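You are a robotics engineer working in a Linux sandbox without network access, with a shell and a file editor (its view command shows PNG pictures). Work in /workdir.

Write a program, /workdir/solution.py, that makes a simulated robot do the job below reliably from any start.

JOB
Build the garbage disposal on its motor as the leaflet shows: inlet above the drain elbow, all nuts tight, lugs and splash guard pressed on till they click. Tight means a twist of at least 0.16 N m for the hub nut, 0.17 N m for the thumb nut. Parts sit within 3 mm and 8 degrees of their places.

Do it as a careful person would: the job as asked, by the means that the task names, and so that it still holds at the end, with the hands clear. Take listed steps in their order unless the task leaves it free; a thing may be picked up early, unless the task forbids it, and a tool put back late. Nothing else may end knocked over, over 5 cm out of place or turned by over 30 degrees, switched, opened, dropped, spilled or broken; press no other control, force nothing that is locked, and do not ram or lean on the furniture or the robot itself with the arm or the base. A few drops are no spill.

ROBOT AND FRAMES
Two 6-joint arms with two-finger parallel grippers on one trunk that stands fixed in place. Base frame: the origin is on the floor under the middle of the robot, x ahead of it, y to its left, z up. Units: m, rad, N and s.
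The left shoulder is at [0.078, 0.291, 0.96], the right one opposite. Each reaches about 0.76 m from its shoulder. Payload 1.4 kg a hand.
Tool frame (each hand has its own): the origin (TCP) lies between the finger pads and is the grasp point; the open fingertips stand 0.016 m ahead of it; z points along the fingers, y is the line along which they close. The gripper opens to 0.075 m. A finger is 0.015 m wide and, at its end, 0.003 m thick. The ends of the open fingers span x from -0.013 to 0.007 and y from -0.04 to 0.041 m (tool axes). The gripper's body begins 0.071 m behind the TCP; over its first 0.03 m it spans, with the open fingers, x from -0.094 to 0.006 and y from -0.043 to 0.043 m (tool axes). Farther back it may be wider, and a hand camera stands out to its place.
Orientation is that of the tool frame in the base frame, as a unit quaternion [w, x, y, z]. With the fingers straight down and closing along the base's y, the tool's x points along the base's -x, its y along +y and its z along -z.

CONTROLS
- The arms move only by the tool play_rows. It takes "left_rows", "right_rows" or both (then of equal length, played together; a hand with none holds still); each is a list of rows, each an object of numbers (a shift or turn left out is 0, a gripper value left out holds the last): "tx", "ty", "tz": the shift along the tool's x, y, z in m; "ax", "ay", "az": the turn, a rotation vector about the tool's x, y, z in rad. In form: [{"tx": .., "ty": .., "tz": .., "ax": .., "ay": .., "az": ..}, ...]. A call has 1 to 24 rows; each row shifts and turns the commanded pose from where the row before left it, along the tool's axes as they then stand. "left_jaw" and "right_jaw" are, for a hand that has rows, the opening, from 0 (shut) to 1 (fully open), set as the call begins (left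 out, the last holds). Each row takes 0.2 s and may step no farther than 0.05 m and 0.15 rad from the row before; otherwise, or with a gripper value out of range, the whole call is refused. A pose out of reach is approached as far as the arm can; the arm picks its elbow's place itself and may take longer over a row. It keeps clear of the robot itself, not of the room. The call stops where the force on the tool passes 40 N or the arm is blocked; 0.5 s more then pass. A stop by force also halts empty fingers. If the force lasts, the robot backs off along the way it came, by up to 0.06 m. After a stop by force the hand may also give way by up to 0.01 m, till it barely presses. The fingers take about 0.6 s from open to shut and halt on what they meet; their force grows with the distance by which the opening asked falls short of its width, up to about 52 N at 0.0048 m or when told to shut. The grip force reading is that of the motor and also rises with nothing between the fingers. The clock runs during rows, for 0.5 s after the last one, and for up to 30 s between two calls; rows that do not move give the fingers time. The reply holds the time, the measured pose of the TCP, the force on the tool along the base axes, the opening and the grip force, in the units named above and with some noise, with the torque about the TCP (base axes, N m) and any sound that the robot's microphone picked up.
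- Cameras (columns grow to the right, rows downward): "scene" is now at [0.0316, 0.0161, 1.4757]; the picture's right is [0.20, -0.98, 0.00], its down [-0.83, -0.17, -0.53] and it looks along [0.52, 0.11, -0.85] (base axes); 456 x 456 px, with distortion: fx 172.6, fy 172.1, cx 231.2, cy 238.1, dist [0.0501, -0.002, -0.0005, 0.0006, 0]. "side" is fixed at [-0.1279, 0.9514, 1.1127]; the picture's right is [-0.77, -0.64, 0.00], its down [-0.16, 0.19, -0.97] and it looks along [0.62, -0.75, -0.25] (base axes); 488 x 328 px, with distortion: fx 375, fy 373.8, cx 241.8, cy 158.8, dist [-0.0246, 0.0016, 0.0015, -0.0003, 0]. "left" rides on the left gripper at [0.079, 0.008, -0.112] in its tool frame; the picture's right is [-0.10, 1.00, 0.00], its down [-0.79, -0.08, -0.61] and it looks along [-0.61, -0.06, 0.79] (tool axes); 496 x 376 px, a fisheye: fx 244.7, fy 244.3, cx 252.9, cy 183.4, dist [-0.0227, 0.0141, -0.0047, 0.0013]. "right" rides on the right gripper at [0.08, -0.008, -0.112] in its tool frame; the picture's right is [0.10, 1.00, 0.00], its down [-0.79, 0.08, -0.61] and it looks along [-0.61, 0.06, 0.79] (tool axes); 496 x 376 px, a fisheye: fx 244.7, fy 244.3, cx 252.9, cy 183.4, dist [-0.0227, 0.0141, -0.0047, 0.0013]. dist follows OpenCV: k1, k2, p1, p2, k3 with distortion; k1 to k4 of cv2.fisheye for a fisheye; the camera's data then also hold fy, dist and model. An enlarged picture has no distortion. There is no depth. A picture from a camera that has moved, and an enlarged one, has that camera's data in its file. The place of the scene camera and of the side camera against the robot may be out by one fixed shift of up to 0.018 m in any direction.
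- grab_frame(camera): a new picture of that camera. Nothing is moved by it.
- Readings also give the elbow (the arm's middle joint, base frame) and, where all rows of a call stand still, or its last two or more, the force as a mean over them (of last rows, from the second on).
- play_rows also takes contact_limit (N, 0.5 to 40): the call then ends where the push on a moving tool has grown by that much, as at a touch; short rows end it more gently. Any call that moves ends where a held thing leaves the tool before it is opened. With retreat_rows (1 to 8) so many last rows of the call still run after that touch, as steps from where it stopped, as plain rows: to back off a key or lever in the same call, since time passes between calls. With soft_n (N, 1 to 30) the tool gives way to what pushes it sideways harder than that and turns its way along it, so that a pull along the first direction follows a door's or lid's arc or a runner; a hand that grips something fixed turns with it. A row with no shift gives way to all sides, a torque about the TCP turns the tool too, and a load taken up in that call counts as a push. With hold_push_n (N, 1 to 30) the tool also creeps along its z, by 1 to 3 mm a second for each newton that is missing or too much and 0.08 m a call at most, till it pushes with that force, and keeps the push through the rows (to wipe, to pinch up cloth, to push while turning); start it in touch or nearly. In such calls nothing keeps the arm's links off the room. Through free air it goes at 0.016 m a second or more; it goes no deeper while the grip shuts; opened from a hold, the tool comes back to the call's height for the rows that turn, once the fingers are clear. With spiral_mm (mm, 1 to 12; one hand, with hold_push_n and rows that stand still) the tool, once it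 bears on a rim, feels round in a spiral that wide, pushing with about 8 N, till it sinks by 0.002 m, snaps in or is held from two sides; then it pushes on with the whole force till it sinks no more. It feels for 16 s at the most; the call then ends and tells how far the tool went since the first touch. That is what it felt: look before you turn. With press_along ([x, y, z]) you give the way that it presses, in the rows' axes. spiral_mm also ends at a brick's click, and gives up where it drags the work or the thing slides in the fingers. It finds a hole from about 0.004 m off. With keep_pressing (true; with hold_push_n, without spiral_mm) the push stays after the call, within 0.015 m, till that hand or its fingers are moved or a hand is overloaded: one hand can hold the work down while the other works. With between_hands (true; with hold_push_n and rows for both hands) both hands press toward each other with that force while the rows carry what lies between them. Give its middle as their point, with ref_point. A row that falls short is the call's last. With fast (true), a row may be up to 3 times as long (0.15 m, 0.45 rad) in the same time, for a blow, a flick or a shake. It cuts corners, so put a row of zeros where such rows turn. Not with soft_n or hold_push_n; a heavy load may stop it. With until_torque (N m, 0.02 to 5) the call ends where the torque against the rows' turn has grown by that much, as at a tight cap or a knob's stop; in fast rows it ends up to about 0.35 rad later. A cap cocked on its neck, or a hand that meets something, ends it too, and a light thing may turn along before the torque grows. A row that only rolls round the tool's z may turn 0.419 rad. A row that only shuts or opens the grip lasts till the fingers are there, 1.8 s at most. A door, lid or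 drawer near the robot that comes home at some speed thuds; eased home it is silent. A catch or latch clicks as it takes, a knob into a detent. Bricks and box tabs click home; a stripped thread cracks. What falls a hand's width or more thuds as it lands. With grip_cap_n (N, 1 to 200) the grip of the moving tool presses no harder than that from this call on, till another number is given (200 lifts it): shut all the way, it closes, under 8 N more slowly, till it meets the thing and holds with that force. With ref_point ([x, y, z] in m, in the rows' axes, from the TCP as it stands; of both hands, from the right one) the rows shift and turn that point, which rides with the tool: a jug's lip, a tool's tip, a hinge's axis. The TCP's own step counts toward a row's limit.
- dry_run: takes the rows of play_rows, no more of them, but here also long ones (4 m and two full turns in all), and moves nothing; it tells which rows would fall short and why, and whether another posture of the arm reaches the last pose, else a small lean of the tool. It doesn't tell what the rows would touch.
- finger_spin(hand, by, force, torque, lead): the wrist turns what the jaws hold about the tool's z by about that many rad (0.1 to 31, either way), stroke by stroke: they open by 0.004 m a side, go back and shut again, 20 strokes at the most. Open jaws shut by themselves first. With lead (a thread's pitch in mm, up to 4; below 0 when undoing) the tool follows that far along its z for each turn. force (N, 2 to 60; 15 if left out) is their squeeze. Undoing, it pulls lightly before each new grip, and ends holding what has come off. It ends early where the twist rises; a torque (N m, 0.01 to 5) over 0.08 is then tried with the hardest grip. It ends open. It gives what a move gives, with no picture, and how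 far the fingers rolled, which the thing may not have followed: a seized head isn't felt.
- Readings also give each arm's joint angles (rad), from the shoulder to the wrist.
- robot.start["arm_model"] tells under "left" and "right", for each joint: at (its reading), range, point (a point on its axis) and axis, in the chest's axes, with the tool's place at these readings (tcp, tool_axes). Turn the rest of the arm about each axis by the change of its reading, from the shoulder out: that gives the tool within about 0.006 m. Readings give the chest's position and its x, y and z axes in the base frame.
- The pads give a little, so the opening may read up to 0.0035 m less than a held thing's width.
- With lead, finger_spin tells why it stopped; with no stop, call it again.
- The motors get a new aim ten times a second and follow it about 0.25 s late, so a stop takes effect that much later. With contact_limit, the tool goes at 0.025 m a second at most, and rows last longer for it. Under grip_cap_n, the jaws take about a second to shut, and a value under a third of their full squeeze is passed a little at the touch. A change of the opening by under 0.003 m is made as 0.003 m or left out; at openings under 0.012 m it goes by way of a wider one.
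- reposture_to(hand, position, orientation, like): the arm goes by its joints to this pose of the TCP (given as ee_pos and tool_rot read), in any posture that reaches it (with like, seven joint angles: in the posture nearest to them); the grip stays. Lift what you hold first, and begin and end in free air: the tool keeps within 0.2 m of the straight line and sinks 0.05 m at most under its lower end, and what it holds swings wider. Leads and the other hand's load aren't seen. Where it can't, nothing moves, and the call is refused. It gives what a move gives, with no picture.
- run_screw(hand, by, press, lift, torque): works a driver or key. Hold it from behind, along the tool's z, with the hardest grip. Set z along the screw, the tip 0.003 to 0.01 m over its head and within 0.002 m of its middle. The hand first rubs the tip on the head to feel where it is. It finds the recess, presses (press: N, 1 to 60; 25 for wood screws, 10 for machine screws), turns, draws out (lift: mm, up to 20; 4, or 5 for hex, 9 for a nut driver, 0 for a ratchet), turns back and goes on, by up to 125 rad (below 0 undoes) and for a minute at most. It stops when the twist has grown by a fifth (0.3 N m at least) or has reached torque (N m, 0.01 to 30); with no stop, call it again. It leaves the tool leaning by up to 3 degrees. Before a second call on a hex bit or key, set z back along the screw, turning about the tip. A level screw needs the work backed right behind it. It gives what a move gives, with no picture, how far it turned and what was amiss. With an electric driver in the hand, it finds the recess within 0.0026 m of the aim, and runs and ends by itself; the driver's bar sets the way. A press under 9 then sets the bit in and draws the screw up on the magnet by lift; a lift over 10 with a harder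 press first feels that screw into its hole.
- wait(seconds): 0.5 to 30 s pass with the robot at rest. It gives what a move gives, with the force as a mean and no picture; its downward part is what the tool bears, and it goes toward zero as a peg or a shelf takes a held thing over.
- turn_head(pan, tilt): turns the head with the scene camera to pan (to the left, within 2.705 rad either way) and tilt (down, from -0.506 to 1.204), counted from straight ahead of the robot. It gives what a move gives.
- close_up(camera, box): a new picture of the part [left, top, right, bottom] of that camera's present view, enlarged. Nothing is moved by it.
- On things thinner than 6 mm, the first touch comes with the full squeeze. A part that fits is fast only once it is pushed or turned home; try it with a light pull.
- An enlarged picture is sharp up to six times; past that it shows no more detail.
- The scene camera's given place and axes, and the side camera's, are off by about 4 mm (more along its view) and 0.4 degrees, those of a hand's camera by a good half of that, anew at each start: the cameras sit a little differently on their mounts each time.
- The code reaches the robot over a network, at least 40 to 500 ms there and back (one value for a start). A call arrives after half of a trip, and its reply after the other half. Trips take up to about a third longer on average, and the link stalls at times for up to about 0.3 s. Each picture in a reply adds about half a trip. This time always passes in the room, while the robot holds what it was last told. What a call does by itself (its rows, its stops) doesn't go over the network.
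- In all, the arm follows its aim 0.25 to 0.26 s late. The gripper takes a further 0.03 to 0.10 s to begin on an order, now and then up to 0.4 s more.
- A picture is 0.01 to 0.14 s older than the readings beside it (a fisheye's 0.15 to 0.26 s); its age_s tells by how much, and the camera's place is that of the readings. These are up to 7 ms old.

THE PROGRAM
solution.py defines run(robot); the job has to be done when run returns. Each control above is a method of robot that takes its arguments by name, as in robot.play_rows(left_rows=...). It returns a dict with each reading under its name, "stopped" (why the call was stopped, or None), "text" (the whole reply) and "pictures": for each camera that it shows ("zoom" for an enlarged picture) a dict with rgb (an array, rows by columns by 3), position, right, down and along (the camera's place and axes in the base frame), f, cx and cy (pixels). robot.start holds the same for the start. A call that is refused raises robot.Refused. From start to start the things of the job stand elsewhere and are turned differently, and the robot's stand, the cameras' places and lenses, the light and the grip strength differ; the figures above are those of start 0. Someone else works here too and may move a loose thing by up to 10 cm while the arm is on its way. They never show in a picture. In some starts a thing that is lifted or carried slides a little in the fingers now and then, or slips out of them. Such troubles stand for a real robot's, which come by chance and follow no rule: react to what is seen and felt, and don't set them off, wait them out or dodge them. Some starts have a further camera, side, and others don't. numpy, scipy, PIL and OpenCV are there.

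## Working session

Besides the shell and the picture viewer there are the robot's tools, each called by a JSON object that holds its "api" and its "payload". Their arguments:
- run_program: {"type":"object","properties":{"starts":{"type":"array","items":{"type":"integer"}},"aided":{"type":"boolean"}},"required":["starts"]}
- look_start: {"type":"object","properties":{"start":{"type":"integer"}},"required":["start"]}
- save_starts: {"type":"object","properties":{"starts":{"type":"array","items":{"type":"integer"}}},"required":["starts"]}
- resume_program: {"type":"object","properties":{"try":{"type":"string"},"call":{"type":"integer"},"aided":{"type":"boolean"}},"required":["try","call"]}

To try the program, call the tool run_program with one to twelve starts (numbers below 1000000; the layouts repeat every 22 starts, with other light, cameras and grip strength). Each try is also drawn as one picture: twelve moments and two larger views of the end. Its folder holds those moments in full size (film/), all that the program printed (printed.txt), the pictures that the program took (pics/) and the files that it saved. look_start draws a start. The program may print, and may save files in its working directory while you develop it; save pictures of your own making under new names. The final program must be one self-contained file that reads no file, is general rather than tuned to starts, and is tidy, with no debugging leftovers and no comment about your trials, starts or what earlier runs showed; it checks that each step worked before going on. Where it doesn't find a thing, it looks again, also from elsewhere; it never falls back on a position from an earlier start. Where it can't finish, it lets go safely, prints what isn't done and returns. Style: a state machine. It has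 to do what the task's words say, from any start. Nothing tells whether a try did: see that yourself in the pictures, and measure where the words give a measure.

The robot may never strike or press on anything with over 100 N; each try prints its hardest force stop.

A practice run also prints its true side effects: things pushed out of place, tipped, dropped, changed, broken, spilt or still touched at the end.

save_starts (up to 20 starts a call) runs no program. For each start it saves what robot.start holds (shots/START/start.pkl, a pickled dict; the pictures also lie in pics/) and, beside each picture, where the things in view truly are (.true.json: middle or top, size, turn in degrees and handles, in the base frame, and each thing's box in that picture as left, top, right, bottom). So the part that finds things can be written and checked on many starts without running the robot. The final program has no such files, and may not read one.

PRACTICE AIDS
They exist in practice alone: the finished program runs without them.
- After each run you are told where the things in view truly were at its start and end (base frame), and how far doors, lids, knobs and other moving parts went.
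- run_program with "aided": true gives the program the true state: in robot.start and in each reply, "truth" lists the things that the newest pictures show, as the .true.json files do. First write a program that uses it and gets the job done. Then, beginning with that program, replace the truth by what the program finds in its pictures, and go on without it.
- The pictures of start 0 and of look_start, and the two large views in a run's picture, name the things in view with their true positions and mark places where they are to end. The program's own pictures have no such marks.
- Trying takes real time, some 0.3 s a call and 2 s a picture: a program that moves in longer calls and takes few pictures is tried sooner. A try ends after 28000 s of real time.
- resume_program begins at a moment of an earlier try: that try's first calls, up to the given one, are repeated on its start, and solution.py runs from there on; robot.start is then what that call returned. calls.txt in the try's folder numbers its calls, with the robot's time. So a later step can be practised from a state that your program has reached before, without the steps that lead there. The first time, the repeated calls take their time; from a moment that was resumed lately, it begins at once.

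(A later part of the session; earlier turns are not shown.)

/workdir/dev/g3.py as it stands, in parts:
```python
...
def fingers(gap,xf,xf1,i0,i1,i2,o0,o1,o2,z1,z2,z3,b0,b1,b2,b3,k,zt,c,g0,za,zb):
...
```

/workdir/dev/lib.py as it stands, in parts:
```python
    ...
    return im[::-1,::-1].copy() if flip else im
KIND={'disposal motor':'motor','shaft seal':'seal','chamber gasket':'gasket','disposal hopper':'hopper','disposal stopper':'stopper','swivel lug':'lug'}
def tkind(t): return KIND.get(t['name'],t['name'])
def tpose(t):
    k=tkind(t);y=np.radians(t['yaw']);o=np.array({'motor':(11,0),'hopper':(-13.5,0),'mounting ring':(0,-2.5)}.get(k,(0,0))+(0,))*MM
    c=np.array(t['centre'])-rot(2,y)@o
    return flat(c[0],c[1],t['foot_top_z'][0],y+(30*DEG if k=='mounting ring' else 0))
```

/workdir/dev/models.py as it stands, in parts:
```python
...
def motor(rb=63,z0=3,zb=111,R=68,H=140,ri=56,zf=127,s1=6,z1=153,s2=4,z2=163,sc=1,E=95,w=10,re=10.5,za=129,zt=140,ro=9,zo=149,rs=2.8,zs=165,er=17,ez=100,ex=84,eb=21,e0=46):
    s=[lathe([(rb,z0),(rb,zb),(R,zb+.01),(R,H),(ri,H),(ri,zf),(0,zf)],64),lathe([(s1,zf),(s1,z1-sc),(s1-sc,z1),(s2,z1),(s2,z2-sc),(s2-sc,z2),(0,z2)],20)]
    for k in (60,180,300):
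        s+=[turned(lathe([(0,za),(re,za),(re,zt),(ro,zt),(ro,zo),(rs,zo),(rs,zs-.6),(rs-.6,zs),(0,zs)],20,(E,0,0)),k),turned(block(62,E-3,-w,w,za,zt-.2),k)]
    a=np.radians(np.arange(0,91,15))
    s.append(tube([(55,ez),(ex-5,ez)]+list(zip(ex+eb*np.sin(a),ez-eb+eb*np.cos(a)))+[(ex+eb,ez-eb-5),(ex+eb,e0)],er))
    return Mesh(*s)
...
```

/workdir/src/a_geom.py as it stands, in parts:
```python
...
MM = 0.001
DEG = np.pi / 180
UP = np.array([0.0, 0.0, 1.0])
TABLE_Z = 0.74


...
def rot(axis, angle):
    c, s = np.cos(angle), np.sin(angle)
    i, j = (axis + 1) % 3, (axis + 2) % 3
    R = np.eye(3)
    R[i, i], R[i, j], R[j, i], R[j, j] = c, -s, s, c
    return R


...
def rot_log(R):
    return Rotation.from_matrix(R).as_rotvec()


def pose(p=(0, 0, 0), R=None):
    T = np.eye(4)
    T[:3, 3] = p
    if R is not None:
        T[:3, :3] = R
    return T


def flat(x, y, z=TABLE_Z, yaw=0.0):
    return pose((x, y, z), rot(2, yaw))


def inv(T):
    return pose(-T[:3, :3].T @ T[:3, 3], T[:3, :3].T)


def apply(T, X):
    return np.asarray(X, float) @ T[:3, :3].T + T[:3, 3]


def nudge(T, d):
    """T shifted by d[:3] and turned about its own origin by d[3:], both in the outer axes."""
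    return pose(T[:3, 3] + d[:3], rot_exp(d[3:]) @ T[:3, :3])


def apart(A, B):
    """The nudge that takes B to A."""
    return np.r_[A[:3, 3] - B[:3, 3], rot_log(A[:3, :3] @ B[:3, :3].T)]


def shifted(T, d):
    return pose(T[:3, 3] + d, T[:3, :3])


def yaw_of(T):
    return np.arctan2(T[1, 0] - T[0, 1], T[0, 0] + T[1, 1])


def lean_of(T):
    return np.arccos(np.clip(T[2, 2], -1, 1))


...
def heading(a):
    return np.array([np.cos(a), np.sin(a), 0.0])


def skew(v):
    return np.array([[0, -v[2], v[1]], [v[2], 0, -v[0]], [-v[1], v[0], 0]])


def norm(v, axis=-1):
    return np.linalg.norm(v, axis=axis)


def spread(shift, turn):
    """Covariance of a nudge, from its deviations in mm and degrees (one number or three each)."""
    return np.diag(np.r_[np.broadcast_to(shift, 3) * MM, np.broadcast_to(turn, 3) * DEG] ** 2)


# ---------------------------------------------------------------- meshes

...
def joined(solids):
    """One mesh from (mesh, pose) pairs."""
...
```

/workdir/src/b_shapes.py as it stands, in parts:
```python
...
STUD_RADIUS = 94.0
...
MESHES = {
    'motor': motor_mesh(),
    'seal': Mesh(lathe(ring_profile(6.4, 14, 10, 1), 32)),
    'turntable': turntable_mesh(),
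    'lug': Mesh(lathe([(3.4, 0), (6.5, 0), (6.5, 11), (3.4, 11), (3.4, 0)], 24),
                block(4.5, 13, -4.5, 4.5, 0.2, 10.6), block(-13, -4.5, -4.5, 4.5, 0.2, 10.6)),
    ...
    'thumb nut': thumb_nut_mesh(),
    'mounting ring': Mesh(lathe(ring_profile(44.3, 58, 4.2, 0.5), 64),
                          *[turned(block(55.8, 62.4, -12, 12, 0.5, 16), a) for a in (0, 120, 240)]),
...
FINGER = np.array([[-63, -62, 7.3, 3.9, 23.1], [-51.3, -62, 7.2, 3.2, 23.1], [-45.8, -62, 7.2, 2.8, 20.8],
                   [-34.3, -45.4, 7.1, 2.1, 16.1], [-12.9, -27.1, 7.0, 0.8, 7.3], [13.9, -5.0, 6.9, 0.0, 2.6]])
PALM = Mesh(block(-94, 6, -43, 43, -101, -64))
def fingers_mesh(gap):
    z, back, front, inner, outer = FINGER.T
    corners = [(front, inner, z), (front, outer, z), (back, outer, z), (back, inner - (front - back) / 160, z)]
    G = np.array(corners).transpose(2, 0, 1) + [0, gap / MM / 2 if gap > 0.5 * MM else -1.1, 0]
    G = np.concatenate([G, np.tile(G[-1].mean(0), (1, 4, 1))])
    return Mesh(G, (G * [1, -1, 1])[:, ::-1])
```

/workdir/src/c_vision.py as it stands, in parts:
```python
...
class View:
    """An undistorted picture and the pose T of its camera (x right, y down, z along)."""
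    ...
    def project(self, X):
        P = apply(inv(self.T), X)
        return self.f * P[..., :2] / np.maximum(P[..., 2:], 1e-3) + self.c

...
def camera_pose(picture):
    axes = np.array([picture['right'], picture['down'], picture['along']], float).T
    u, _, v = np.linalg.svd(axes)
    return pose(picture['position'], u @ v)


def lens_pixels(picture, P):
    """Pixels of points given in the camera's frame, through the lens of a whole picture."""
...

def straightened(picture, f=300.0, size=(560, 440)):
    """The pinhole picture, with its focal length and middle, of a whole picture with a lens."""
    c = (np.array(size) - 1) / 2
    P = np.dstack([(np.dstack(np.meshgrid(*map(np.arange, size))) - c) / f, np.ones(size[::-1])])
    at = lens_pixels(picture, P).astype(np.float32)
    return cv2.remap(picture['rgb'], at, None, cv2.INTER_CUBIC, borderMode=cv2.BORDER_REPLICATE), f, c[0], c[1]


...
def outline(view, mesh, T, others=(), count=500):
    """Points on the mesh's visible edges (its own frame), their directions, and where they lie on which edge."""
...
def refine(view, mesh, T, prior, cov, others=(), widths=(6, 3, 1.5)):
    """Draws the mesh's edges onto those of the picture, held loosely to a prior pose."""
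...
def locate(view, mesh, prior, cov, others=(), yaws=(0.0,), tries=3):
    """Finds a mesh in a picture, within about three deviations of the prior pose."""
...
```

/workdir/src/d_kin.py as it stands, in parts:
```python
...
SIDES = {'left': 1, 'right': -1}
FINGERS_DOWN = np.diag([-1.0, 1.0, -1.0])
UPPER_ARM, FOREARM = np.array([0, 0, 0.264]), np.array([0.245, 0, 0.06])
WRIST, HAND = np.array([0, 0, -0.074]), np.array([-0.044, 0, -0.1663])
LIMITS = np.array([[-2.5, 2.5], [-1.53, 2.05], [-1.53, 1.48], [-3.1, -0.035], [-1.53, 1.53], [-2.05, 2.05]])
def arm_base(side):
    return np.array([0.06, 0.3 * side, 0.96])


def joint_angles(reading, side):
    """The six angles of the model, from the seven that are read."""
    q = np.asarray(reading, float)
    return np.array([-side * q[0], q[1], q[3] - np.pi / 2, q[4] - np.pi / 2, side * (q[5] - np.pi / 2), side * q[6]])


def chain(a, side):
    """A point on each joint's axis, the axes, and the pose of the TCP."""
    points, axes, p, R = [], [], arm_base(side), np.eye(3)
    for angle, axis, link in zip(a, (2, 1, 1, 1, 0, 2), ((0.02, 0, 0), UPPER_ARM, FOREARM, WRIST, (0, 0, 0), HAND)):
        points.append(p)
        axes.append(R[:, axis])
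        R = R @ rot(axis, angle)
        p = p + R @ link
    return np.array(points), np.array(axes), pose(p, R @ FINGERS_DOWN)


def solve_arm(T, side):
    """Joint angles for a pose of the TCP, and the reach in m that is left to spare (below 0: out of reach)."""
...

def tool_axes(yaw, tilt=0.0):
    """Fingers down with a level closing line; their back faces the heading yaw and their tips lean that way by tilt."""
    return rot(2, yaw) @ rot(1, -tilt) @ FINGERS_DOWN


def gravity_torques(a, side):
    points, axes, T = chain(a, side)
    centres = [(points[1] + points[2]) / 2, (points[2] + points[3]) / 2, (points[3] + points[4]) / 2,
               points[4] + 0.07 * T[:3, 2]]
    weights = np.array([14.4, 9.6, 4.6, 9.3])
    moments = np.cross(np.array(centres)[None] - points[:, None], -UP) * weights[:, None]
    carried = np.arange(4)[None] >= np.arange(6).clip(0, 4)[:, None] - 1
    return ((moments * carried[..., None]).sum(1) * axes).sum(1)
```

```bash
cd /workdir; cat >> src/b_shapes.py <<'E'


# ---------------------------------------------------------------- how the parts are handled

def tool_axes(yaw, tilt=0.0):
    """Fingers down, closing on a level line; their back faces the heading yaw, and the tips lean that way by tilt."""
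    return rot(2, yaw) @ rot(1, -tilt) @ FINGERS_DOWN


class Grip:
    """A pose T of the TCP in a part's frame, with the pads round the point at (mm) and the tips at the height floor."""

    def __init__(self, at, yaw, tilt, floor, depth, width):
        R = tool_axes(yaw, tilt)
        pad = R @ [1 - 0.18 * depth, 0, 16 - 0.5 * depth]
        lowest = min((R @ [x, 0, 16])[2] for x in (-5, 7))
        self.T = pose(np.array([at[0] - pad[0], at[1] - pad[1], floor - lowest]) * MM, R)
        self.tilt, self.width, self.floor = tilt, width * MM, floor * MM


def grips(floor, depth, width, radius=0.0, every=15):
    """Grips across a part's middle or, with a radius, on its wall."""
    return [Grip(radius * heading(a), a + turn, tilt * DEG, floor, depth, width)
            for a in np.arange(0, 360, every) * DEG
            for turn in ((np.pi / 2, -np.pi / 2) if radius else (0,))
            for tilt in (-12, 0, 10, 20, 30, 38, 44)]


def round_about(radius, *tube_sizes):
    return [(*(radius * heading(a * DEG))[:2], *tube_sizes) for a in STUD_ANGLES]


class Kind:
    """A sort of part. Its bulk is upright tubes (x, y, inner and outer radius, bottom, top; mm), and it looks the
    same after a turn by period (0: after any turn)."""

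    def __init__(self, name, period, tubes, holds):
        self.name, self.mesh, self.period, self.grips = name, MESHES[name], period * DEG, holds
        self.tubes = np.array(tubes, float) * MM
        self.radius = (norm(self.tubes[:, :2]) + self.tubes[:, 3]).max()
        self.height = self.tubes[:, 5].max()
        around = np.array([heading(a) for a in np.arange(0, 360, 20) * DEG])
        self.points = np.concatenate([around * t[3] + (t[0], t[1], z) for t in self.tubes for z in t[4:]])


KINDS = {k.name: k for k in (
    Kind('motor', 360, [(0, 0, 0, 68, 0, 127), (0, 0, 56, 68, 127, 140), (0, 0, 0, 6, 127, 162),
                        (80, 0, 0, 18, 88, 124), (104, 0, 0, 18, 48, 120), *round_about(75, 0, 11, 129, 140),
                        *round_about(STUD_RADIUS, 0, 11, 129, 149), *round_about(STUD_RADIUS, 0, 3, 149, 165)],
         [Grip(88 * heading(a * DEG), a * DEG + np.pi, tilt * DEG, 126, 14, 21)
          for a in STUD_ANGLES for tilt in (10, 20, 30, 38)]),
    Kind('seal', 0, [(0, 0, 6, 14, 0, 10)], grips(2.5, 7, 28)),
    Kind('turntable', 180, [(0, 0, 6, 50, 0, 4), (0, 0, 6, 13, 4, 16), (33, 0, 0, 3, 4, 14), (-33, 0, 0, 3, 4, 14)],
         grips(6.5, 9, 26)),
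    Kind('lug', 180, [(x, 0, 0, r, 0, 11) for x, r in ((0, 6.5), (9, 5), (-9, 5))], grips(2.5, 8, 13, every=180)),
    Kind('hub nut', 60, [(0, 0, 0, 13, 0, 13)], grips(3, 9, 22.5, every=60)),
    Kind('grind ring', 0, [(0, 0, 51, 55.5, 0, 32)], grips(19, 13, 4, 53.4)),
    Kind('gasket', 0, [(0, 0, 56, 67, 0, 9)], grips(3, 6, 11, 61.5)),
    Kind('hopper', 360, [(0, 0, 0, 68, 0, 6), (0, 0, 0, 60, 6, 34), (0, 0, 0, 53, 34, 48), (0, 0, 40, 49, 48, 62),
                         (0, 0, 40, 43.5, 62, 84), (72, 0, 0, 11, 31, 51), *round_about(75, 0, 10, 0, 6),
                         *round_about(STUD_RADIUS, 0, 12, 0, 6)], grips(68, 16, 3.5, 41.75)),
    Kind('thumb nut', 30, [(0, 0, 0, 8.5, 0, 15), (0, 0, 0, 12.5, 15, 28)], grips(14, 14, 24.5)),
    Kind('mounting ring', 120, [(0, 0, 44, 58, 0, 4.2)]
         + [(*(rot(2, a * DEG) @ (59, y, 0))[:2], 0, 5, 0, 16) for a in (0, 120, 240) for y in (-8, 0, 8)],
         grips(6, 10, 6.6, 59.1, every=120)),
    Kind('splash guard', 0, [(0, 0, 36, 50, 0, 20), (0, 0, 10, 36, 0, 3)], grips(7, 12, 14, 43)),
    Kind('stopper', 0, [(0, 0, 0, 35, 0, 9), (0, 0, 0, 11, 9, 30)], grips(16, 13, 22)),
)}


class Thing:
    """A part in the room: its kind, its pose, and whether it is fitted to the motor."""

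    def __init__(self, name, T):
        self.name, self.T, self.fitted = name, T, False

    @property
    def kind(self):
        return KINDS[self.name]

    @property
    def solid(self):
        return self.kind.mesh, self.T

    @property
    def at(self):
        return self.T[:3, 3]
E
python3 - <<'E'
s=open('src/d_kin.py').read()
a=s.index('def tool_axes');b=s.index('def gravity_torques')
s=s[:a]+s[b:]
s=s.replace("FINGERS_DOWN = np.diag([-1.0, 1.0, -1.0])\n","")
a=s.index('def gravity_torques')
s=s[:a]+'''def joint_loads(a):
    """Rough gravity torques (N m) on the six joints."""
    upper, fore, hand = a[1], a[1] + a[2], a[1] + a[2] + a[3]
    wrist = -1.5 * np.sin(hand)
    elbow = wrist + 4.6 * np.cos(fore) + 1.1 * np.sin(fore)
    return np.array([0, elbow + 8.1 * np.sin(upper), elbow, wrist, -0.65 * np.sin(a[4]) * np.cos(hand), 0])


class Calibration:
    """Maps what an arm reads to where its hand truly is; learnt from the views of the hand's camera.

    The errors are: joint offsets, a nudge of the base, a nudge of the tool, and the give of the joints under load."""

    PRIOR = np.r_[np.array([0.7, 0.7, 1, 3.5, 2.5, 2.5]) * DEG, [25 * MM] * 2, 8 * MM, [0.6 * DEG] * 3,
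                  [1.5 * MM] * 3, [0.4 * DEG] * 3, np.array([0, 0.1, 0.1, 0.6, 1, 0]) * DEG + 1e-9]
    PLAY = spread(1.5, 0.35)

    def __init__(self, side, first):
        self.side, self.errors = side, np.zeros(24)
        self.sightings = [(solve_arm(first, side)[0], first, spread((12, 12, 8), 6))]
        self.base = self.tool = np.eye(4)
        self.update()

    def bend(self, a):
        return self.errors[:6] + self.errors[18:] * joint_loads(a)

    def true_pose(self, a):
        return self.base @ chain(a + self.bend(a), self.side)[2] @ self.tool

    def angles(self, T):
        """The angles to be read with the hand truly at T, and the reach left to spare."""
        a, spare = solve_arm(inv(self.base) @ T @ inv(self.tool), self.side)
        a = a - self.bend(a - self.bend(a))
        return a, min(spare, 0.2 * np.minimum(a - LIMITS[:, 0], LIMITS[:, 1] - a).min())

    def slopes(self, a):
        points, axes, T = chain(a + self.bend(a), self.side)
        joints = np.r_[np.cross(axes, T[:3, 3] - points).T, axes.T]
        base = np.eye(6)
        base[:3, 3:] = -skew(T[:3, 3] - arm_base(self.side))
        return np.c_[joints, base, np.kron(np.eye(2), T[:3, :3]), joints * joint_loads(a)]

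    def doubt(self, a):
        """Covariance of the hand's true pose."""
        J = self.slopes(a)
        return J @ self.cov @ J.T + self.PLAY

    def learn(self, a, T, cov):
        self.sightings.append((a, T, cov + self.PLAY))
        self.update()

    def update(self):
        for round_ in range(3):
            H, g = np.diag(self.PRIOR ** -2), -self.errors / self.PRIOR ** 2
            for a, T, cov in self.sightings:
                miss, J, W = apart(T, self.true_pose(a)), self.slopes(a), np.linalg.inv(cov)
                if round_:
                    W = W / (1 + miss @ W @ miss / 20)
                H, g = H + J.T @ W @ J, g + J.T @ W @ miss
            self.cov = np.linalg.inv(H)
            self.errors = self.errors + self.cov @ g
            centre = pose(arm_base(self.side))
            self.base = nudge(centre, self.errors[6:12]) @ inv(centre)
            self.tool = nudge(np.eye(4), self.errors[12:18])
'''
a=s.index('def joint_angles');b=s.index('def chain')
s=s[:a]+s[b:]
open('src/d_kin.py','w').write(s)
s=open('src/a_geom.py').read()
s=s.replace("TABLE_Z = 0.74\n","FINGERS_DOWN = np.diag([-1.0, 1.0, -1.0])\nTABLE_Z = 0.74\n")
s=s.replace('''def yaw_of(T):''','''def raised(T, height):
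    return shifted(T, height * UP)


def blend(A, B, share):
    return nudge(A, share * apart(B, A))


def level(T, z=None):
    """T set upright, at the height z if one is given."""
    return flat(T[0, 3], T[1, 3], T[2, 3] if z is None else z, yaw_of(T))


def yaw_of(T):''').replace('''def skew(v):''','''def bearing(v):
    return np.arctan2(v[1], v[0])


def skew(v):''').replace('''# ---------------------------------------------------------------- meshes''','''def carried(cov, source, target):
    """The covariance of a nudge about the point source, as one about the point target."""
    A = np.eye(6)
    A[:3, 3:] = -skew(target - source)
    return A @ cov @ A.T


# ---------------------------------------------------------------- meshes''')
open('src/a_geom.py','w').write(s)
s=open('src/c_vision.py').read()
s=s.replace('''def straightened(''','''def box_round(picture, P, radius):
    """The square of a whole picture that holds a ball at P in the camera's frame."""
    across = np.cross(P, [0, 1, 0]) / np.hypot(P[0], P[2])
    down = np.cross(P, across) / norm(P)
    uv = lens_pixels(picture, P + radius * np.array([across, -across, down, -down]))
    size = np.array(picture['rgb'].shape[1::-1])
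    half = np.clip(np.ptp(uv, axis=0).max() / 2, size.max() / 12, size.min() / 2)
    middle = np.clip((uv.max(0) + uv.min(0)) / 2, half, size - half)
    return [float(x) for x in (*(middle - half), *(middle + half))]


def straightened(''')
open('src/c_vision.py','w').write(s)
E
cat > src/e_arm.py <<'E'


# ---------------------------------------------------------------- one arm with its hand and camera

FULL_GAP = 0.075
ROW_KEYS = ('tx', 'ty', 'tz', 'ax', 'ay', 'az')


class Setback(Exception):
    """A step did not work out; the job goes on by looking and trying again."""


class Arm:
    """Poses are true ones, as far as the calibration knows them. Moves are relative to where the hand has got to."""

    def __init__(self, robot, name):
        self.robot, self.name, self.side = robot, name, SIDES[name]
        self.base = arm_base(self.side)
        self.held = self.hold = None
        self.sounds = []
        self.take(robot.start)
        self.model = Calibration(self.side, self.read)
        self.lens = robot.start['pictures'][name]
        self.mount = inv(self.read) @ camera_pose(self.lens)

    def take(self, reply):
        w, x, y, z = reply[self.name + '_tool_rot']
        self.read = pose(reply[self.name + '_ee_pos'], Rotation.from_quat([x, y, z, w]).as_matrix())
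        self.angles = solve_arm(self.read, self.side)[0]
        self.gap = reply[self.name + '_finger_gap']
        self.reply = reply
        return reply

    @property
    def T(self):
        return self.model.true_pose(self.angles)

    @property
    def load(self):
        """The pose of the held thing."""
        return self.T @ self.hold

    def spare(self, T):
        return self.model.angles(T)[1]

    # ---- moving

    def play(self, rows, gap=None, **options):
        """Plays rows of six numbers, in as many calls as they need."""
        if gap is not None:
            options[self.name + '_jaw'] = float(np.clip(gap / FULL_GAP, 0, 1))
        rows = [dict(zip(ROW_KEYS, map(float, row))) for row in rows]
        for first in range(0, len(rows), 24):
            self.take(self.robot.play_rows(**{self.name + '_rows': rows[first:first + 24]}, **options))
            if self.reply['stopped']:
                break
        return self.reply

    def rows_through(self, postures, step):
        """Rows that lead the hand through a list of joint angles."""
        rows, here = [], self.read
        for a in postures:
            d = apart(chain(a, self.side)[2], here)
            n = int(np.ceil(max(norm(d[:3]) / step, norm(d[3:]) / 0.145, 1e-6)))
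            for _ in range(n):
                there = nudge(here, d / n)
                D = inv(here) @ there
                rows.append(np.r_[D[:3, 3], rot_log(D[:3, :3])])
                here = there
        return rows

    def move(self, *poses, step=0.025, rest=0, **options):
        """Goes in straight lines through the poses, by at most step a row."""
        rows = self.rows_through([self.model.angles(T)[0] for T in poses], step)
        return self.play(rows + [np.zeros(6)] * rest, **options)

    def shift(self, d, **options):
        return self.move(shifted(self.T, d), **options)

    def settle(self, T, within=1.0 * MM, tries=3, **options):
        """Goes to T and makes up for what the soft joints fall short by."""
        for _ in range(tries):
            self.move(T, **options)
            options.pop('gap', None)
            miss = apart(T, self.T)
            if norm(miss[:3]) < within and norm(miss[3:]) < 1.0 * DEG + within / 0.3:
                break

    def jaws(self, gap, force=200.0):
        rows = 1 + int(abs(gap - self.gap) / 0.03) + (4 if force < 200 else 1 if gap == 0 else 0)
        return self.play([np.zeros(6)] * rows, gap=gap, grip_cap_n=force)

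    # ---- seeing

    def own_solids(self):
        T = self.T
        return [(fingers_mesh(self.gap), T), (PALM, T)]

    def wide_view(self):
        picture = self.take(self.robot.grab_frame(camera=self.name))['pictures'][self.name]
        rgb, f, cx, cy = straightened(picture)
        return View(rgb, self.T @ self.mount, f, cx, cy)

    def close_view(self, centre, radius):
        eye = self.T @ self.mount
        box = box_round(self.lens, apply(inv(eye), centre), radius)
        picture = self.robot.close_up(camera=self.name, box=box)['pictures']['zoom']
        return View(picture['rgb'], eye, picture['f'], picture['cx'], picture['cy'])

    def find_fingers(self):
        """Measures how the camera sits against the open fingers."""
        T = self.T
        view = self.close_view(apply(T, (0, 0, -0.02)), 0.075)
        fit = locate(view, fingers_mesh(self.gap), T, carried(spread(2.5, 0.2), view.T[:3, 3], T[:3, 3]), [(PALM, T)])
        note('fingers', self.name, fit.score, apart(inv(fit.T) @ view.T, self.mount))  #DBG
        if fit.score > 0.45:
            self.mount = inv(fit.T) @ view.T
        return fit.score > 0.45

    def find_self(self, things):
        """Improves the calibration by a view of things whose places are known."""
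        view, T = self.wide_view(), self.T
        hand = pose(T[:3, 3])
        solids = [(t.kind.mesh, inv(hand) @ t.T) for t in things
                  if t is not self.held and view.inside(view.project(t.at), -30)]
        if len(solids) < 2:
            return False
        scene = joined(solids)
        scene.middle, scene.radius = apply(view.T, (0, 0, 0.25)) - T[:3, 3], 0.15
        doubt = self.model.doubt(self.angles)
        unsure = doubt[3:, 3:].trace() > (2.5 * DEG) ** 2
        others = self.own_solids() + ([(self.held.kind.mesh, self.load)] if self.held else [])
        fit = locate(view, scene, hand, 2 * doubt, others, np.array([0, -3, 3, -6, 6]) * DEG if unsure else (0,))
        fit = refine(view, scene, fit.T, hand, spread(20, 5), others, (3, 1.5))
        note('self', self.name, fit.score, fit.points, apart(hand @ inv(fit.T) @ T, T))  #DBG
        if fit.score < 0.5 or fit.points < 120:
            return False
        self.model.learn(self.angles, hand @ inv(fit.T) @ T, 3 * fit.cov)
        return True
E
cat > src/f_plan.py <<'E'


# ---------------------------------------------------------------- keeping clear

def hand_points():
    """Points on the hand in the tool frame (with the fingers shut), and the side that each moves to as they open."""
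    points = []
    for z in (16, 11, 5, -3, -13, -24, -34, -46, -63):
        back, front, inner, outer = (np.interp(z, FINGER[:, 0], column) for column in FINGER.T[1:])
        for x in np.linspace(back, front, 2 + int((front - back) / 9)):
            points += [(x, s * y, z, s) for s in (1, -1) for y in (inner, outer)]
    points += [(x, y, z, 0) for x in np.linspace(-94, 6, 6) for y in np.linspace(-44, 44, 5) for z in (-64, -100)]
    points += [(-44 + 34 * np.cos(a), 34 * np.sin(a), z, 0) for a in np.arange(8) * np.pi / 4 for z in (-135, -170, -200)]
    points += [(x, y, z, 0) for x in (30, 55, 72, 98) for y in (-18, 18) for z in (-106, -134)]
    points = np.array(points, float)
    return points[:, :3] * MM, np.outer(points[:, 3], (0, 0.5, 0))


HAND_POINTS, HAND_OPENING = hand_points()


class Obstacles:
    """The bulk of some things, and the table."""

    def __init__(self, things):
        tubes = []
        for thing in things:
            t = thing.kind.tubes
            if lean_of(thing.T) > 12 * DEG:
                X = apply(thing.T, thing.kind.points)
                middle = X.mean(0)
                tubes.append([[*middle[:2], 0, norm((X - middle)[:, :2]).max(), X[:, 2].min(), X[:, 2].max()]])
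            else:
                middles = apply(thing.T, np.c_[t[:, :2], t[:, 4]])
                tubes.append(np.c_[middles[:, :2], t[:, 2:4], middles[:, 2], middles[:, 2] + t[:, 5] - t[:, 4]])
        self.tubes = np.concatenate(tubes) if tubes else np.zeros((0, 6))

    def distance(self, X, most=0.04):
        """How near the points come to a thing."""
        t = self.tubes
        lo, hi = X.min(0) - most, X.max(0) + most
        t = t[(t[:, 5] > lo[2]) & (t[:, :2] + t[:, 3:4] > lo[:2]).all(1) & (t[:, :2] - t[:, 3:4] < hi[:2]).all(1)]
        if not len(t):
            return most
        X = X[X[:, 2] < t[:, 5].max() + most]
        r = np.hypot(X[:, :1] - t[:, 0], X[:, 1:2] - t[:, 1])
        out = np.maximum(r - t[:, 3], np.where(t[:, 2] > 0, t[:, 2] - r, -1))
        over = np.maximum(X[:, 2:] - t[:, 5], t[:, 4] - X[:, 2:])
        d = np.hypot(np.maximum(out, 0), np.maximum(over, 0)) + np.minimum(np.maximum(out, over), 0)
        return min(d.min(), most)

    def room(self, T, gap, load=None):
        """How near the hand at T, and the points of its load in the tool frame, come to a thing or the table."""
        X = HAND_POINTS + gap * HAND_OPENING
        X = apply(T, X if load is None else np.concatenate([X, load]))
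        return min(self.distance(X), X[:, 2].min() - TABLE_Z + 4 * MM)


def posture_near(arm, T):
    """Joint angles for T, or for a pose near it that is in easy reach."""
    a = arm.model.angles(T)[0]
    stretch = max(-1.0 - a[2], 0)
    a += stretch * np.array([0, -0.5, 1, -0.5, 0, 0])
    return np.clip(a, LIMITS[:, 0] + 0.03, LIMITS[:, 1] - 0.03)


def drawn_in(arm, T, radius):
    """T drawn toward the arm's base till its wrist is within the radius."""
    knuckle = (apply(T, FINGERS_DOWN @ HAND) - arm.base) * (1, 1, 0)
    return shifted(T, knuckle * min(radius / norm(knuckle) - 1, 0))


def way_to(arm, goal, obstacles, gap):
    """The shortest of a few ways to the goal that keeps clear of the things, as a list of joint angles."""
    start = arm.T
    load = apply(arm.hold, arm.held.kind.points) if arm.held else None
    first, last = arm.angles, arm.model.angles(goal)[0]
    ends = [(T[:3, 3], obstacles.room(T, gap, load)) for T in (start, goal)]
    routes = [[first, last]]
    for z in np.arange(min(start[2, 3], goal[2, 3]) + 0.03, 1.16, 0.03):
        high = [raised(T, max(z - T[2, 3], 0)) for T in (start, goal)]
        over = [posture_near(arm, T) for T in high]
        routes.append([first, *over, last])
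        for radius in (0.27, 0.19):
            inside = [posture_near(arm, drawn_in(arm, T, radius)) for T in high]
            routes += [[first, over[0], *inside, over[1], last], [first, *inside, last]]

    def rows_needed(a, b):
        d = apart(chain(a, arm.side)[2], chain(b, arm.side)[2])
        return max(norm(d[:3]) / 0.036, norm(d[3:]) / 0.125, np.abs(a - b).max() / 0.15)

    def lack(route, enough):
        worst = 0
        for a, b in zip(route, route[1:]):
            for share in np.linspace(0, 1, 2 + int(2 * rows_needed(a, b)))[1:]:
                T = arm.model.true_pose(a + share * (b - a))
                wanted = min(0.022, *(room - 1.5 * MM + 0.25 * norm(T[:3, 3] - p) for p, room in ends))
                worst = max(worst, wanted - obstacles.room(T, gap, load))
                if worst >= enough:
                    return worst
        return worst

    routes.sort(key=lambda route: sum(map(rows_needed, route, route[1:])))
    best, least = None, 0.012
    for route in routes:
        missing = lack(route, least)
        if missing < least:
            best, least = route, missing
        if least <= 0:
            break
    if best is None:
        raise Setback('no clear way for the %s arm' % arm.name)
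    postures = []
    for a, b in zip(best, best[1:]):
        if np.abs(a - b).max() > 1e-4:
            postures += list(np.linspace(a, b, 1 + int(np.ceil(rows_needed(a, b))))[1:])
    return postures or [last]


# ---------------------------------------------------------------- choosing grips

def awkwardness(arm, T, gap, rise, obstacles, spare=4 * MM):
    """What speaks against having the hand at T, and up to rise above it; infinite where it can't be."""
    a, left = arm.model.angles(T)
    if left > spare:
        left = min(left, arm.spare(raised(T, rise)))
    if left <= spare:
        return np.inf
    room = min(obstacles.room(raised(T, h), gap) for h in (0, 0.4 * rise, rise))
    if room < 1.5 * MM:
        return np.inf
    return np.exp((spare - left) / 0.008) * 2 + np.exp((1.5 * MM - room) / 0.004) * 3 + 0.12 * a[5] ** 2 + 0.5 * a[4] ** 2
E
cat > dev/harness.py <<'E'


# ================================================================ development harness
import pickle, json, os, sys, time, glob, traceback
np.set_printoptions(precision=2, suppress=True, linewidth=200)
CFG = json.load(open('/workdir/dev/cfg.json'))
LOG = open('log.txt', 'w', buffering=1)
CLOCK = {'t': 0.0, 'n': 0, 'real': time.time(), 'truth': None}
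def _fmt(x):
    if isinstance(x, np.ndarray) and x.shape == (6,): return '[' + ' '.join('%.1f' % v for v in x[:3] * 1e3) + ' | ' + ' '.join('%.1f' % v for v in x[3:] / DEG) + ']'
    if isinstance(x, np.ndarray) and x.shape == (4, 4): return '(%.1f %.1f %.1f y%.0f l%.1f)' % (*(x[:3, 3] * 1e3), yaw_of(x) / DEG, lean_of(x) / DEG)
    if isinstance(x, np.ndarray) and x.ndim == 1 and len(x) <= 3: return '[' + ' '.join('%.1f' % v for v in x * 1e3) + ']'
    if isinstance(x, (float, np.floating)): return '%.3g' % x
    return str(x)
def note(*a): print('%d %.0f' % (CLOCK['n'], CLOCK['t']), *map(_fmt, a), file=LOG)
def shot(view, items, tag, others=()):
    im = (255 * (view.rgb[..., ::-1] / 255.) ** .6).astype(np.uint8)
    for n, (m, T) in enumerate(items):
        try: X = outline(view, m, T, [it for j, it in enumerate(items) if j != n] + list(others), 250)[0]
        except Exception: continue
        for u in view.project(apply(T, X)):
            cv2.circle(im, (int(round(u[0] * 16)), int(round(u[1] * 16))), 11, [(0, 0, 255), (0, 200, 0), (255, 255, 0), (255, 0, 255)][n % 4], -1, cv2.LINE_AA, 4)
    os.makedirs('ov', exist_ok=True)
    cv2.imwrite('ov/%04d_%s.jpg' % (CLOCK['n'], tag.replace(' ', '')), im)
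    if CFG.get('keep'): pickle.dump(dict(rgb=view.rgb, T=view.T, f=view.f, c=view.c, items=[T for m, T in items], tag=tag, truth=CLOCK['truth'], others=[(next((k for k, v in MESHES.items() if v is m), 'palm' if m is PALM else float(2 * m.ends[:, :, 1][m.ends[:, :, 1] > -.002].min())), T) for m, T in others]), open('ov/%04d_%s.pkl' % (CLOCK['n'], tag.replace(' ', '')), 'wb'))
class Spy:
    def __init__(s, robot): s.robot = robot; s.start = robot.start; s.Refused = robot.Refused; CLOCK['t'] = robot.start['t']; CLOCK['truth'] = robot.start.get('truth'); s.calls = open('spy.txt', 'w', buffering=1)
    def __getattr__(s, name):
        def call(**kw):
            r = getattr(s.robot, name)(**kw); CLOCK['n'] += 1; CLOCK['t'] = r.get('t', CLOCK['t'])
            if r.get('truth'): CLOCK['truth'] = r['truth']
            print(CLOCK['n'], name, {k: (len(v) if k.endswith('rows') else v) for k, v in kw.items()}, '\n   ', r['text'].replace('\n', '; '), file=s.calls)
            if r.get('stopped'): note('STOPPED', r['stopped'][:160])
            return r
        return call
KIND = {'disposal motor': 'motor', 'shaft seal': 'seal', 'chamber gasket': 'gasket', 'disposal hopper': 'hopper', 'disposal stopper': 'stopper', 'swivel lug': 'lug'}
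def tkind(t): return KIND.get(t['name'], t['name'])
def tpose(t):
    k = tkind(t); y = np.radians(t['yaw']); o = np.array({'motor': (11, 0), 'hopper': (-13.5, 0), 'mounting ring': (0, -2.5)}.get(k, (0, 0)) + (0,)) * MM
    c = np.array(t['centre']) - rot(2, y) @ o
    return flat(c[0], c[1], t['foot_top_z'][0], y + (30 * DEG if k == 'mounting ring' else 0))
def truth_of(name): return [(t['centre'], t['foot_top_z'], t['yaw'], t['tilt']) for t in CLOCK['truth'] or [] if tkind(t) == name]
class _P(pickle.Pickler):
    def persistent_id(s, o):
        if isinstance(o, Spy): return ('robot',)
        if isinstance(o, type) and o.__module__ == Arm.__module__: return ('cls', o.__name__)
        if isinstance(o, Kind): return ('kind', o.name)
def checkpoint(job, tag):
    os.makedirs('ck', exist_ok=True); note('== CHECKPOINT', tag, 'real %.0f cpu %.0f' % (time.time() - CLOCK['real'], time.process_time()))
    with open('ck/%04d.pkl' % CLOCK['n'], 'wb') as f: _P(f).dump(job)
def restore(spy):
    src, n = CFG['resume']; CLOCK['n'] = n
    class U(pickle.Unpickler):
        def persistent_load(s, k): return spy if k[0] == 'robot' else KINDS[k[1]] if k[0] == 'kind' else globals()[k[1]]
    return U(open('/workdir/runs/%s/ck/%04d.pkl' % (src, n), 'rb')).load()
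E
cat > build.sh <<'E'
#!/bin/bash
# build.sh dev [extra files] | final
cd /workdir
if [ "$1" = final ]; then cat src/*.py | grep -v '#DBG' > solution.py; else shift; cat src/*.py dev/harness.py "$@" > solution.py; fi
python3 -m pyflakes solution.py 2>/dev/null | grep -v 'imported but unused'; python3 -c "compile(open('solution.py').read(),'s','exec')"
E
chmod +x build.sh; echo '{"keep":1}' > dev/cfg.json; python3 -m pyflakes --version
```

```text
python3.13: No module named pyflakes
```

```bash
cd /workdir; cat >> src/f_plan.py <<'E'


class Transfer:
    """Which arm takes a thing by which grip and opening, and to which pose."""

    def __init__(self, arm, grip, goal, cost):
        self.arm, self.grip, self.goal, self.cost = arm, grip, goal, cost


class Planner:
    """Weighs the ways to take one thing from place to place among the others."""

    def __init__(self, arms, thing, things):
        self.arms, self.thing = arms, thing
        self.obstacles = Obstacles([t for t in things if t is not thing])
        self.known = {}

    def rate(self, arm, T, gap, rise, spare):
        key = (arm.name, gap, rise, spare, (np.round(T[:3], 4) + 0.0).tobytes())
        if key not in self.known:
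            self.known[key] = awkwardness(arm, T, gap, rise, self.obstacles, spare)
        return self.known[key]

    def best(self, source, goals, rise=0.02, tilt=10 * DEG, fussy=1.0, exact=False):
        """The best transfer from the source pose to one of the goals, or None."""
        kind, best = self.thing.kind, None
        for arm in self.arms:
            if max(norm((T[:3, 3] - arm.base)[:2]) for T in (source, goals[0])) > 0.7 + kind.radius:
                continue
            for grip in kind.grips:
                cost = fussy * abs(grip.tilt - tilt)
                if best and cost > best.cost:
                    continue
                cost += self.rate(arm, source @ grip.T, grip.width + 0.014, kind.height - grip.floor + 0.02, 3 * MM)
                for goal in goals:
                    if cost < (best.cost if best else np.inf):
                        total = cost + self.rate(arm, goal @ grip.T, grip.width + 0.006, rise, (8 if exact else 3) * MM)
                        if total < (best.cost if best else np.inf):
                            best = Transfer(arm, grip, goal, total)
        return best


def turns(T, period):
    """T and its like poses; with no period, T at many headings."""
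    return [T @ flat(0, 0, 0, a) for a in np.arange(0, 2 * np.pi - 1e-6, period or 15 * DEG)]
E
cat > src/h_skills.py <<'E'


# ---------------------------------------------------------------- handling things

class Seat:
    """Where a part goes: on which thing, at which pose in that thing's frame, and how far above it the fit begins."""

    def __init__(self, name, on, at, entries, period=0, yaw=0):
        self.name, self.on, self.period = name, on, period * DEG
        self.T = flat(*(np.array(at) * MM), yaw * DEG)
        self.entries = [e * MM for e in entries]


class Bench:
    """The arms, what is known of the things, and the basic ways to move them."""

    def __init__(self, robot):
        self.robot = robot
        self.arms = [Arm(robot, name) for name in SIDES]
        self.things = []

    def named(self, name):
        return [t for t in self.things if t.name == name]

    @property
    def motor(self):
        return self.named('motor')[0]

    def others(self, *left_out):
        return [t for t in self.things if t not in left_out]

    # ---- getting about

    def travel(self, arm, goal, gap=None):
        """Takes the hand to the goal through free air."""
        obstacles = Obstacles(self.others(arm.held))
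        postures = way_to(arm, goal, obstacles, max(gap or 0, arm.gap))
        reply = arm.play(arm.rows_through(postures, 0.048) + [np.zeros(6)], gap)
        note('travel', arm.name, len(postures), goal, apart(goal, arm.T))  #DBG
        if reply['stopped']:
            raise Setback('the %s arm was stopped on its way' % arm.name)

    def park(self, arm):
        away = arm.side * 0.6
        home = pose(arm.base + 0.17 * heading(away) + 0.04 * UP, tool_axes(away))
        if norm(arm.T[:3, 3] - home[:3, 3]) > 0.03:
            self.travel(arm, home)

    def make_way(self, arm):
        for other in self.arms:
            if other is not arm:
                self.park(other)

    # ---- seeing with the hand

    def near_solids(self, arm, thing):
        """What may hide a thing from the hand's camera."""
        solids = [t.solid for t in self.others(thing, arm.held) if norm((t.at - thing.at)[:2]) < 0.2]
        return solids + arm.own_solids() + ([(arm.held.kind.mesh, arm.load)] if arm.held not in (None, thing) else [])

    def sight(self, arm, thing):
        """The pose of a loose thing as this hand's camera sees it."""
        kind = thing.kind
        view = arm.close_view(apply(thing.T, kind.mesh.middle), kind.mesh.radius + 0.012)
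        cov = carried(arm.model.doubt(arm.angles), arm.T[:3, 3], thing.at) + spread((3, 3, 0), (0, 0, 4))
        yaws = np.arange(-0.5, 0.5, 8 * DEG / kind.period) * kind.period if 0 < kind.period < 1.1 else (0,)
        fit = locate(view, kind.mesh, thing.T, cov, self.near_solids(arm, thing), yaws)
        note('sight', thing.name, fit.score, fit.points, apart(fit.T, thing.T)); shot(view, [(kind.mesh, fit.T)], 'sight ' + thing.name, self.near_solids(arm, thing))  #DBG
        if fit.score < 0.4:
            raise Setback('the %s is not where it was' % thing.name)
        return fit.T

    def measure_hold(self, arm, shift=2.0, turn=3.0):
        """Measures how the thing sits in the fingers."""
        mesh, load, T = arm.held.kind.mesh, arm.load, arm.T
        view = arm.close_view(apply(load, mesh.middle), mesh.radius + 0.008)
        axes = np.kron(np.eye(2), T[:3, :3])
        cov = carried(axes @ spread((shift, 0.4, shift), (turn / 2, turn, turn)) @ axes.T, apply(T, (0, 0, 0.01)), load[:3, 3])
        fit = locate(view, mesh, load, cov, arm.own_solids())
        note('hold', arm.held.name, fit.score, fit.points, axes.T @ apart(fit.T, load), 'sd', axes.T @ np.sqrt(np.diag(fit.cov))); shot(view, [(mesh, fit.T)], 'hold ' + arm.held.name, arm.own_solids())  #DBG
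        if fit.score > 0.35:
            arm.hold = inv(T) @ fit.T
        return fit.score > 0.35

    # ---- taking and leaving

    def pick(self, arm, thing, grip, force=200.0):
        self.make_way(arm)
        opening = grip.width + 0.014
        over = thing.kind.height - grip.floor
        self.travel(arm, raised(thing.T @ grip.T, over + 0.02), max(opening, 0.036))
        arm.find_self(self.things)
        seen = self.sight(arm, thing)
        grasp = seen @ grip.T
        arm.settle(raised(grasp, over + 0.004), gap=opening)
        arm.settle(grasp, step=0.012, tries=2)
        note('at grasp', apart(grasp, arm.T))  #DBG
        before = arm.T
        arm.jaws(0, force)
        note('gap', arm.gap, arm.reply[arm.name + '_finger_force'], apart(arm.T, before))  #DBG
        if not grip.width - 0.005 < arm.gap < grip.width + 0.004:
            arm.jaws(opening)
            arm.shift((over + 0.02) * UP)
            raise Setback('the fingers missed the %s' % thing.name)
        arm.held, arm.hold = thing, inv(before) @ seen
        arm.hold[1, 3] = inv(grip.T)[1, 3]
        arm.shift(0.025 * UP, step=0.012)

    def let_go(self, arm, opening, rise):
        thing = arm.held
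        thing.T, arm.held = arm.load, None
        arm.jaws(opening)
        arm.shift(rise * UP, step=0.015)

    def put_down(self, arm, goal, grip):
        thing = arm.held
        self.travel(arm, raised(goal, 0.02) @ inv(arm.hold))
        self.measure_hold(arm)
        arm.settle(raised(goal, 0.004) @ inv(arm.hold), 1.5 * MM, 2)
        arm.shift((goal[2, 3] - arm.load[2, 3] - 3 * MM) * UP, step=0.004)
        self.let_go(arm, grip.width + 0.012, thing.kind.height - grip.floor + 0.02)
        thing.T = level(thing.T, TABLE_Z)
        thing.T = level(self.sight(arm, thing), TABLE_Z)

    # ---- fitting

    def assembly(self):
        """The motor with what can be seen of the fitted parts, as one mesh in the motor's frame."""
        parts = [t for t in self.things if t.fitted]
        if any(t.name == 'hopper' for t in parts):
            parts = [t for t in parts if t.name not in ('seal', 'turntable', 'lug', 'hub nut', 'grind ring')]
        return joined([(t.kind.mesh, inv(self.motor.T) @ t.T) for t in [self.motor, *parts]]), parts

    def see_assembly(self, arm, focus, hiding=(), rough=False):
        """A view round a point of the assembly, and the change that takes known poses to the ones seen there."""
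        motor, mesh = self.motor, self.assembly()[0]
        view = arm.close_view(focus, 0.095)
        others = arm.own_solids() + list(hiding) + ([(arm.held.kind.mesh, arm.load)] if arm.held else [])
        cov = carried(arm.model.doubt(arm.angles) * 2, arm.T[:3, 3], motor.at) + spread((2, 2, 0), (0, 0, 1))
        mesh.middle, mesh.radius = apply(inv(motor.T), focus), 0.06
        fit = locate(view, mesh, motor.T, cov, others, tries=2)
        note('assembly', fit.score, fit.points, apart(fit.T @ pose(mesh.middle), motor.T @ pose(mesh.middle))); shot(view, [(mesh, fit.T)] + ([(arm.held.kind.mesh, arm.load)] if arm.held else []), 'assembly', arm.own_solids())  #DBG
        if fit.score < 0.35:
            raise Setback('the motor is not where it was')
        return view, fit.T @ inv(motor.T)

    def see_seat(self, arm, seat, goal):
        """The pose in which the held part is to end, as the hand's camera sees it."""
        top = goal[:3, 3] + (seat.entries[0] - 0.015) * UP
        view, change = self.see_assembly(arm, (top + np.r_[self.motor.at[:2], top[2]]) / 2)
        return change @ goal

    def line_up(self, arm, seat, goal, height, tries=5):
        for _ in range(tries):
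            target = raised(self.see_seat(arm, seat, goal), height)
            if seat.period == 0:
                target = target @ flat(0, 0, 0, yaw_of(inv(target) @ arm.load))
            miss = apart(target, arm.load)
            note('miss', miss)  #DBG
            if norm(miss[:2]) < 0.4 * MM and abs(miss[2]) < 1.5 * MM and norm(miss[3:]) < 1.0 * DEG:
                break
            arm.settle(target @ inv(arm.hold), 0.4 * MM)
            note('   left', apart(target, arm.load))  #DBG
        return raised(target, -height)

    def sink(self, arm, bottom, beyond=3 * MM):
        """Lowers the held part to a height, a little at a time; tells by how much it stayed above it."""
        aim = arm.load[2, 3]
        while aim > bottom - beyond + 1e-4:
            step = min(0.008, aim - bottom + beyond)
            arm.shift(-step * UP, step=0.003)
            aim -= step
            note('  sink', (arm.load[2, 3] - bottom) * 1e3, (aim - bottom) * 1e3, arm.load, arm.reply[arm.name + '_force'])  #DBG
            if arm.load[2, 3] - aim > 0.005:
                break
        return arm.load[2, 3] - bottom
E
cat > dev/x1.py <<'E'
def boot(robot):
    spy=Spy(robot)
    if robot.start['t']>0: return restore(spy)
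    b=Bench(spy)
    b.things=[Thing(tkind(t),tpose(t)) for t in robot.start['truth'] if tkind(t) in KINDS]
    for a in b.arms:
        a.find_fingers();a.find_self(b.things)
    for a in b.arms:
        for az,r,z,yaw,tilt in ((-.3,.36,.98,.9,.1),(.2,.40,1.0,-1.,.2)):
            b.travel(a,pose(a.base+r*heading(az*a.side)+(z-.96)*UP,tool_axes((az+yaw)*a.side,tilt)));a.find_self(b.things)
        b.park(a)
    checkpoint(b,'boot');return b
def fit_part(b,thing,seat,on,force=200.,tilt=10*DEG,fussy=1):
    goals=turns(on.T@seat.T,seat.period)
    tr=Planner(b.arms,thing,b.things).best(thing.T,goals,seat.entries[0]+.015,tilt,fussy,True)
    arm=tr.arm;note('plan',thing.name,arm.name,tr.grip.tilt/DEG,tr.cost,arm.model.angles(tr.goal@tr.grip.T))
    b.pick(arm,thing,tr.grip,force)
    b.travel(arm,raised(tr.goal,seat.entries[0]+.015)@inv(arm.hold))
    b.measure_hold(arm)
    g=b.line_up(arm,seat,tr.goal,seat.entries[0]+.003)
    checkpoint(b,'lined '+thing.name)
    left=b.sink(arm,g[2,3]);note('left',left*1e3)
    b.see_assembly(arm,g[:3,3]);note('truth',truth_of(thing.name),truth_of('motor'))
    return arm,tr,g
def finish(b,arm,tr,g):
    thing=arm.held
    b.let_go(arm,tr.grip.width+.006,.04)
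    view,ch=b.see_assembly(arm,tr.goal[:3,3],[thing.solid])
    T=ch@tr.goal;T=T@flat(0,0,0,yaw_of(inv(T)@thing.T))
    f=locate(view,thing.kind.mesh,raised(T,.003),spread((1,1,8),(3,3,3)),arm.own_solids()+[(b.assembly()[0],ch@b.motor.T)])
    shot(view,[(thing.kind.mesh,f.T)],'done',arm.own_solids())
    note('RESULT',thing.name,f.score,apart(f.T,T),truth_of(thing.name))
    thing.T=inv(ch)@f.T;thing.fitted=True
    checkpoint(b,'done '+thing.name)
def run(robot):
    b=boot(robot)
    finish(b,*fit_part(b,b.named('seal')[0],Seat('seal','motor',(0,0,127),(35,25)),b.motor,20.))
    finish(b,*fit_part(b,b.named('turntable')[0],Seat('turntable','motor',(0,0,137),(25,15)),b.motor))
E
./build.sh dev dev/x1.py
```

```text
(no output)
```

{"api": "run_program", "payload": {"starts": [14], "aided": true}}

```text
start 14: the program crashed; ended at 1 s after 2 calls; force stops 0; side effects: none; picture: runs/013_start14/film.png
truly, at the start (base frame, m): disposal motor middle [0.452, 0.276, 0.823], turned -88.0 degrees; shaft seal middle [0.239, 0.343, 0.745], turned -27.0 degrees; turntable middle [0.455, 0.076, 0.748], turned -97.0 degrees; grind ring middle [0.312, 0.535, 0.756], turned -94.0 degrees; chamber gasket middle [0.349, 0.762, 0.744], turned -73.0 degrees; disposal hopper middle [0.553, 0.527, 0.782], turned 163.0 degrees; mounting ring middle [0.507, -0.136, 0.748], turned 95.0 degrees; disposal stopper middle [0.337, 0.05, 0.755], turned 94.0 degrees; swivel lug middle [0.288, 0.332, 0.745], turned -147.0 degrees; swivel lug middle [0.3, 0.211, 0.745], turned 30.0 degrees; hub nut middle [0.238, 0.024, 0.746], turned -63.0 degrees; thumb nut middle [0.318, 0.255, 0.754], turned -156.0 degrees; thumb nut middle [0.579, 0.229, 0.754], turned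 178.0 degrees; thumb nut middle [0.309, 0.136, 0.754], turned -74.0 degrees; splash guard middle [0.35, -0.105, 0.75], turned -84.0 degrees
truly, at the end (base frame, m): disposal motor middle [0.452, 0.276, 0.823], turned -88.0 degrees; shaft seal middle [0.239, 0.343, 0.745], turned -27.0 degrees; turntable middle [0.455, 0.076, 0.748], turned -97.0 degrees; grind ring middle [0.312, 0.535, 0.756], turned -94.0 degrees; chamber gasket middle [0.349, 0.762, 0.744], turned -73.0 degrees; disposal hopper middle [0.553, 0.527, 0.782], turned 163.0 degrees; mounting ring middle [0.507, -0.136, 0.748], turned 95.0 degrees; disposal stopper middle [0.337, 0.05, 0.755], turned 94.0 degrees; swivel lug middle [0.288, 0.332, 0.745], turned -147.0 degrees; swivel lug middle [0.3, 0.211, 0.745], turned 30.0 degrees; hub nut middle [0.238, 0.024, 0.746], turned -63.0 degrees; thumb nut middle [0.318, 0.255, 0.754], turned -156.0 degrees; thumb nut middle [0.579, 0.229, 0.754], turned 178.0 degrees; thumb nut middle [0.309, 0.136, 0.754], turned -74.0 degrees; splash guard middle [0.35, -0.105, 0.75], turned -84.0 degrees
Traceback (most recent call last):
  File "solution.py", line 1331, in run
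    b=boot(robot)
  File "solution.py", line 1302, in boot
    a.find_fingers();a.find_self(b.things)
                     ~~~~~~~~~~~^^^^^^^^^^
  File "solution.py", line 870, in find_self
    view, T = self.wide_view(), self.T
              ~~~~~~~~~~~~~~^^
  File "solution.py", line 848, in wide_view
    picture = self.take(self.robot.grab_frame(camera=self.name))['pictures'][self.name]
              ~~~~~~~~~^^^^^^^^^^^^^^^^^^^^^^^^^^^^^^^^^^^^^^^^^
  File "solution.py", line 775, in take
    w, x, y, z = reply[self.name + '_tool_rot']
                 ~~~~~^^^^^^^^^^^^^^^^^^^^^^^^^
KeyError: 'left_tool_rot'
```

```bash
cd /workdir; cat $(ls -d runs/* | tail -1)/log.txt
```

```text
1 0 fingers left 0.747 [-0.4 -0.0 -0.7 | 0.2 -0.1 0.1]
```

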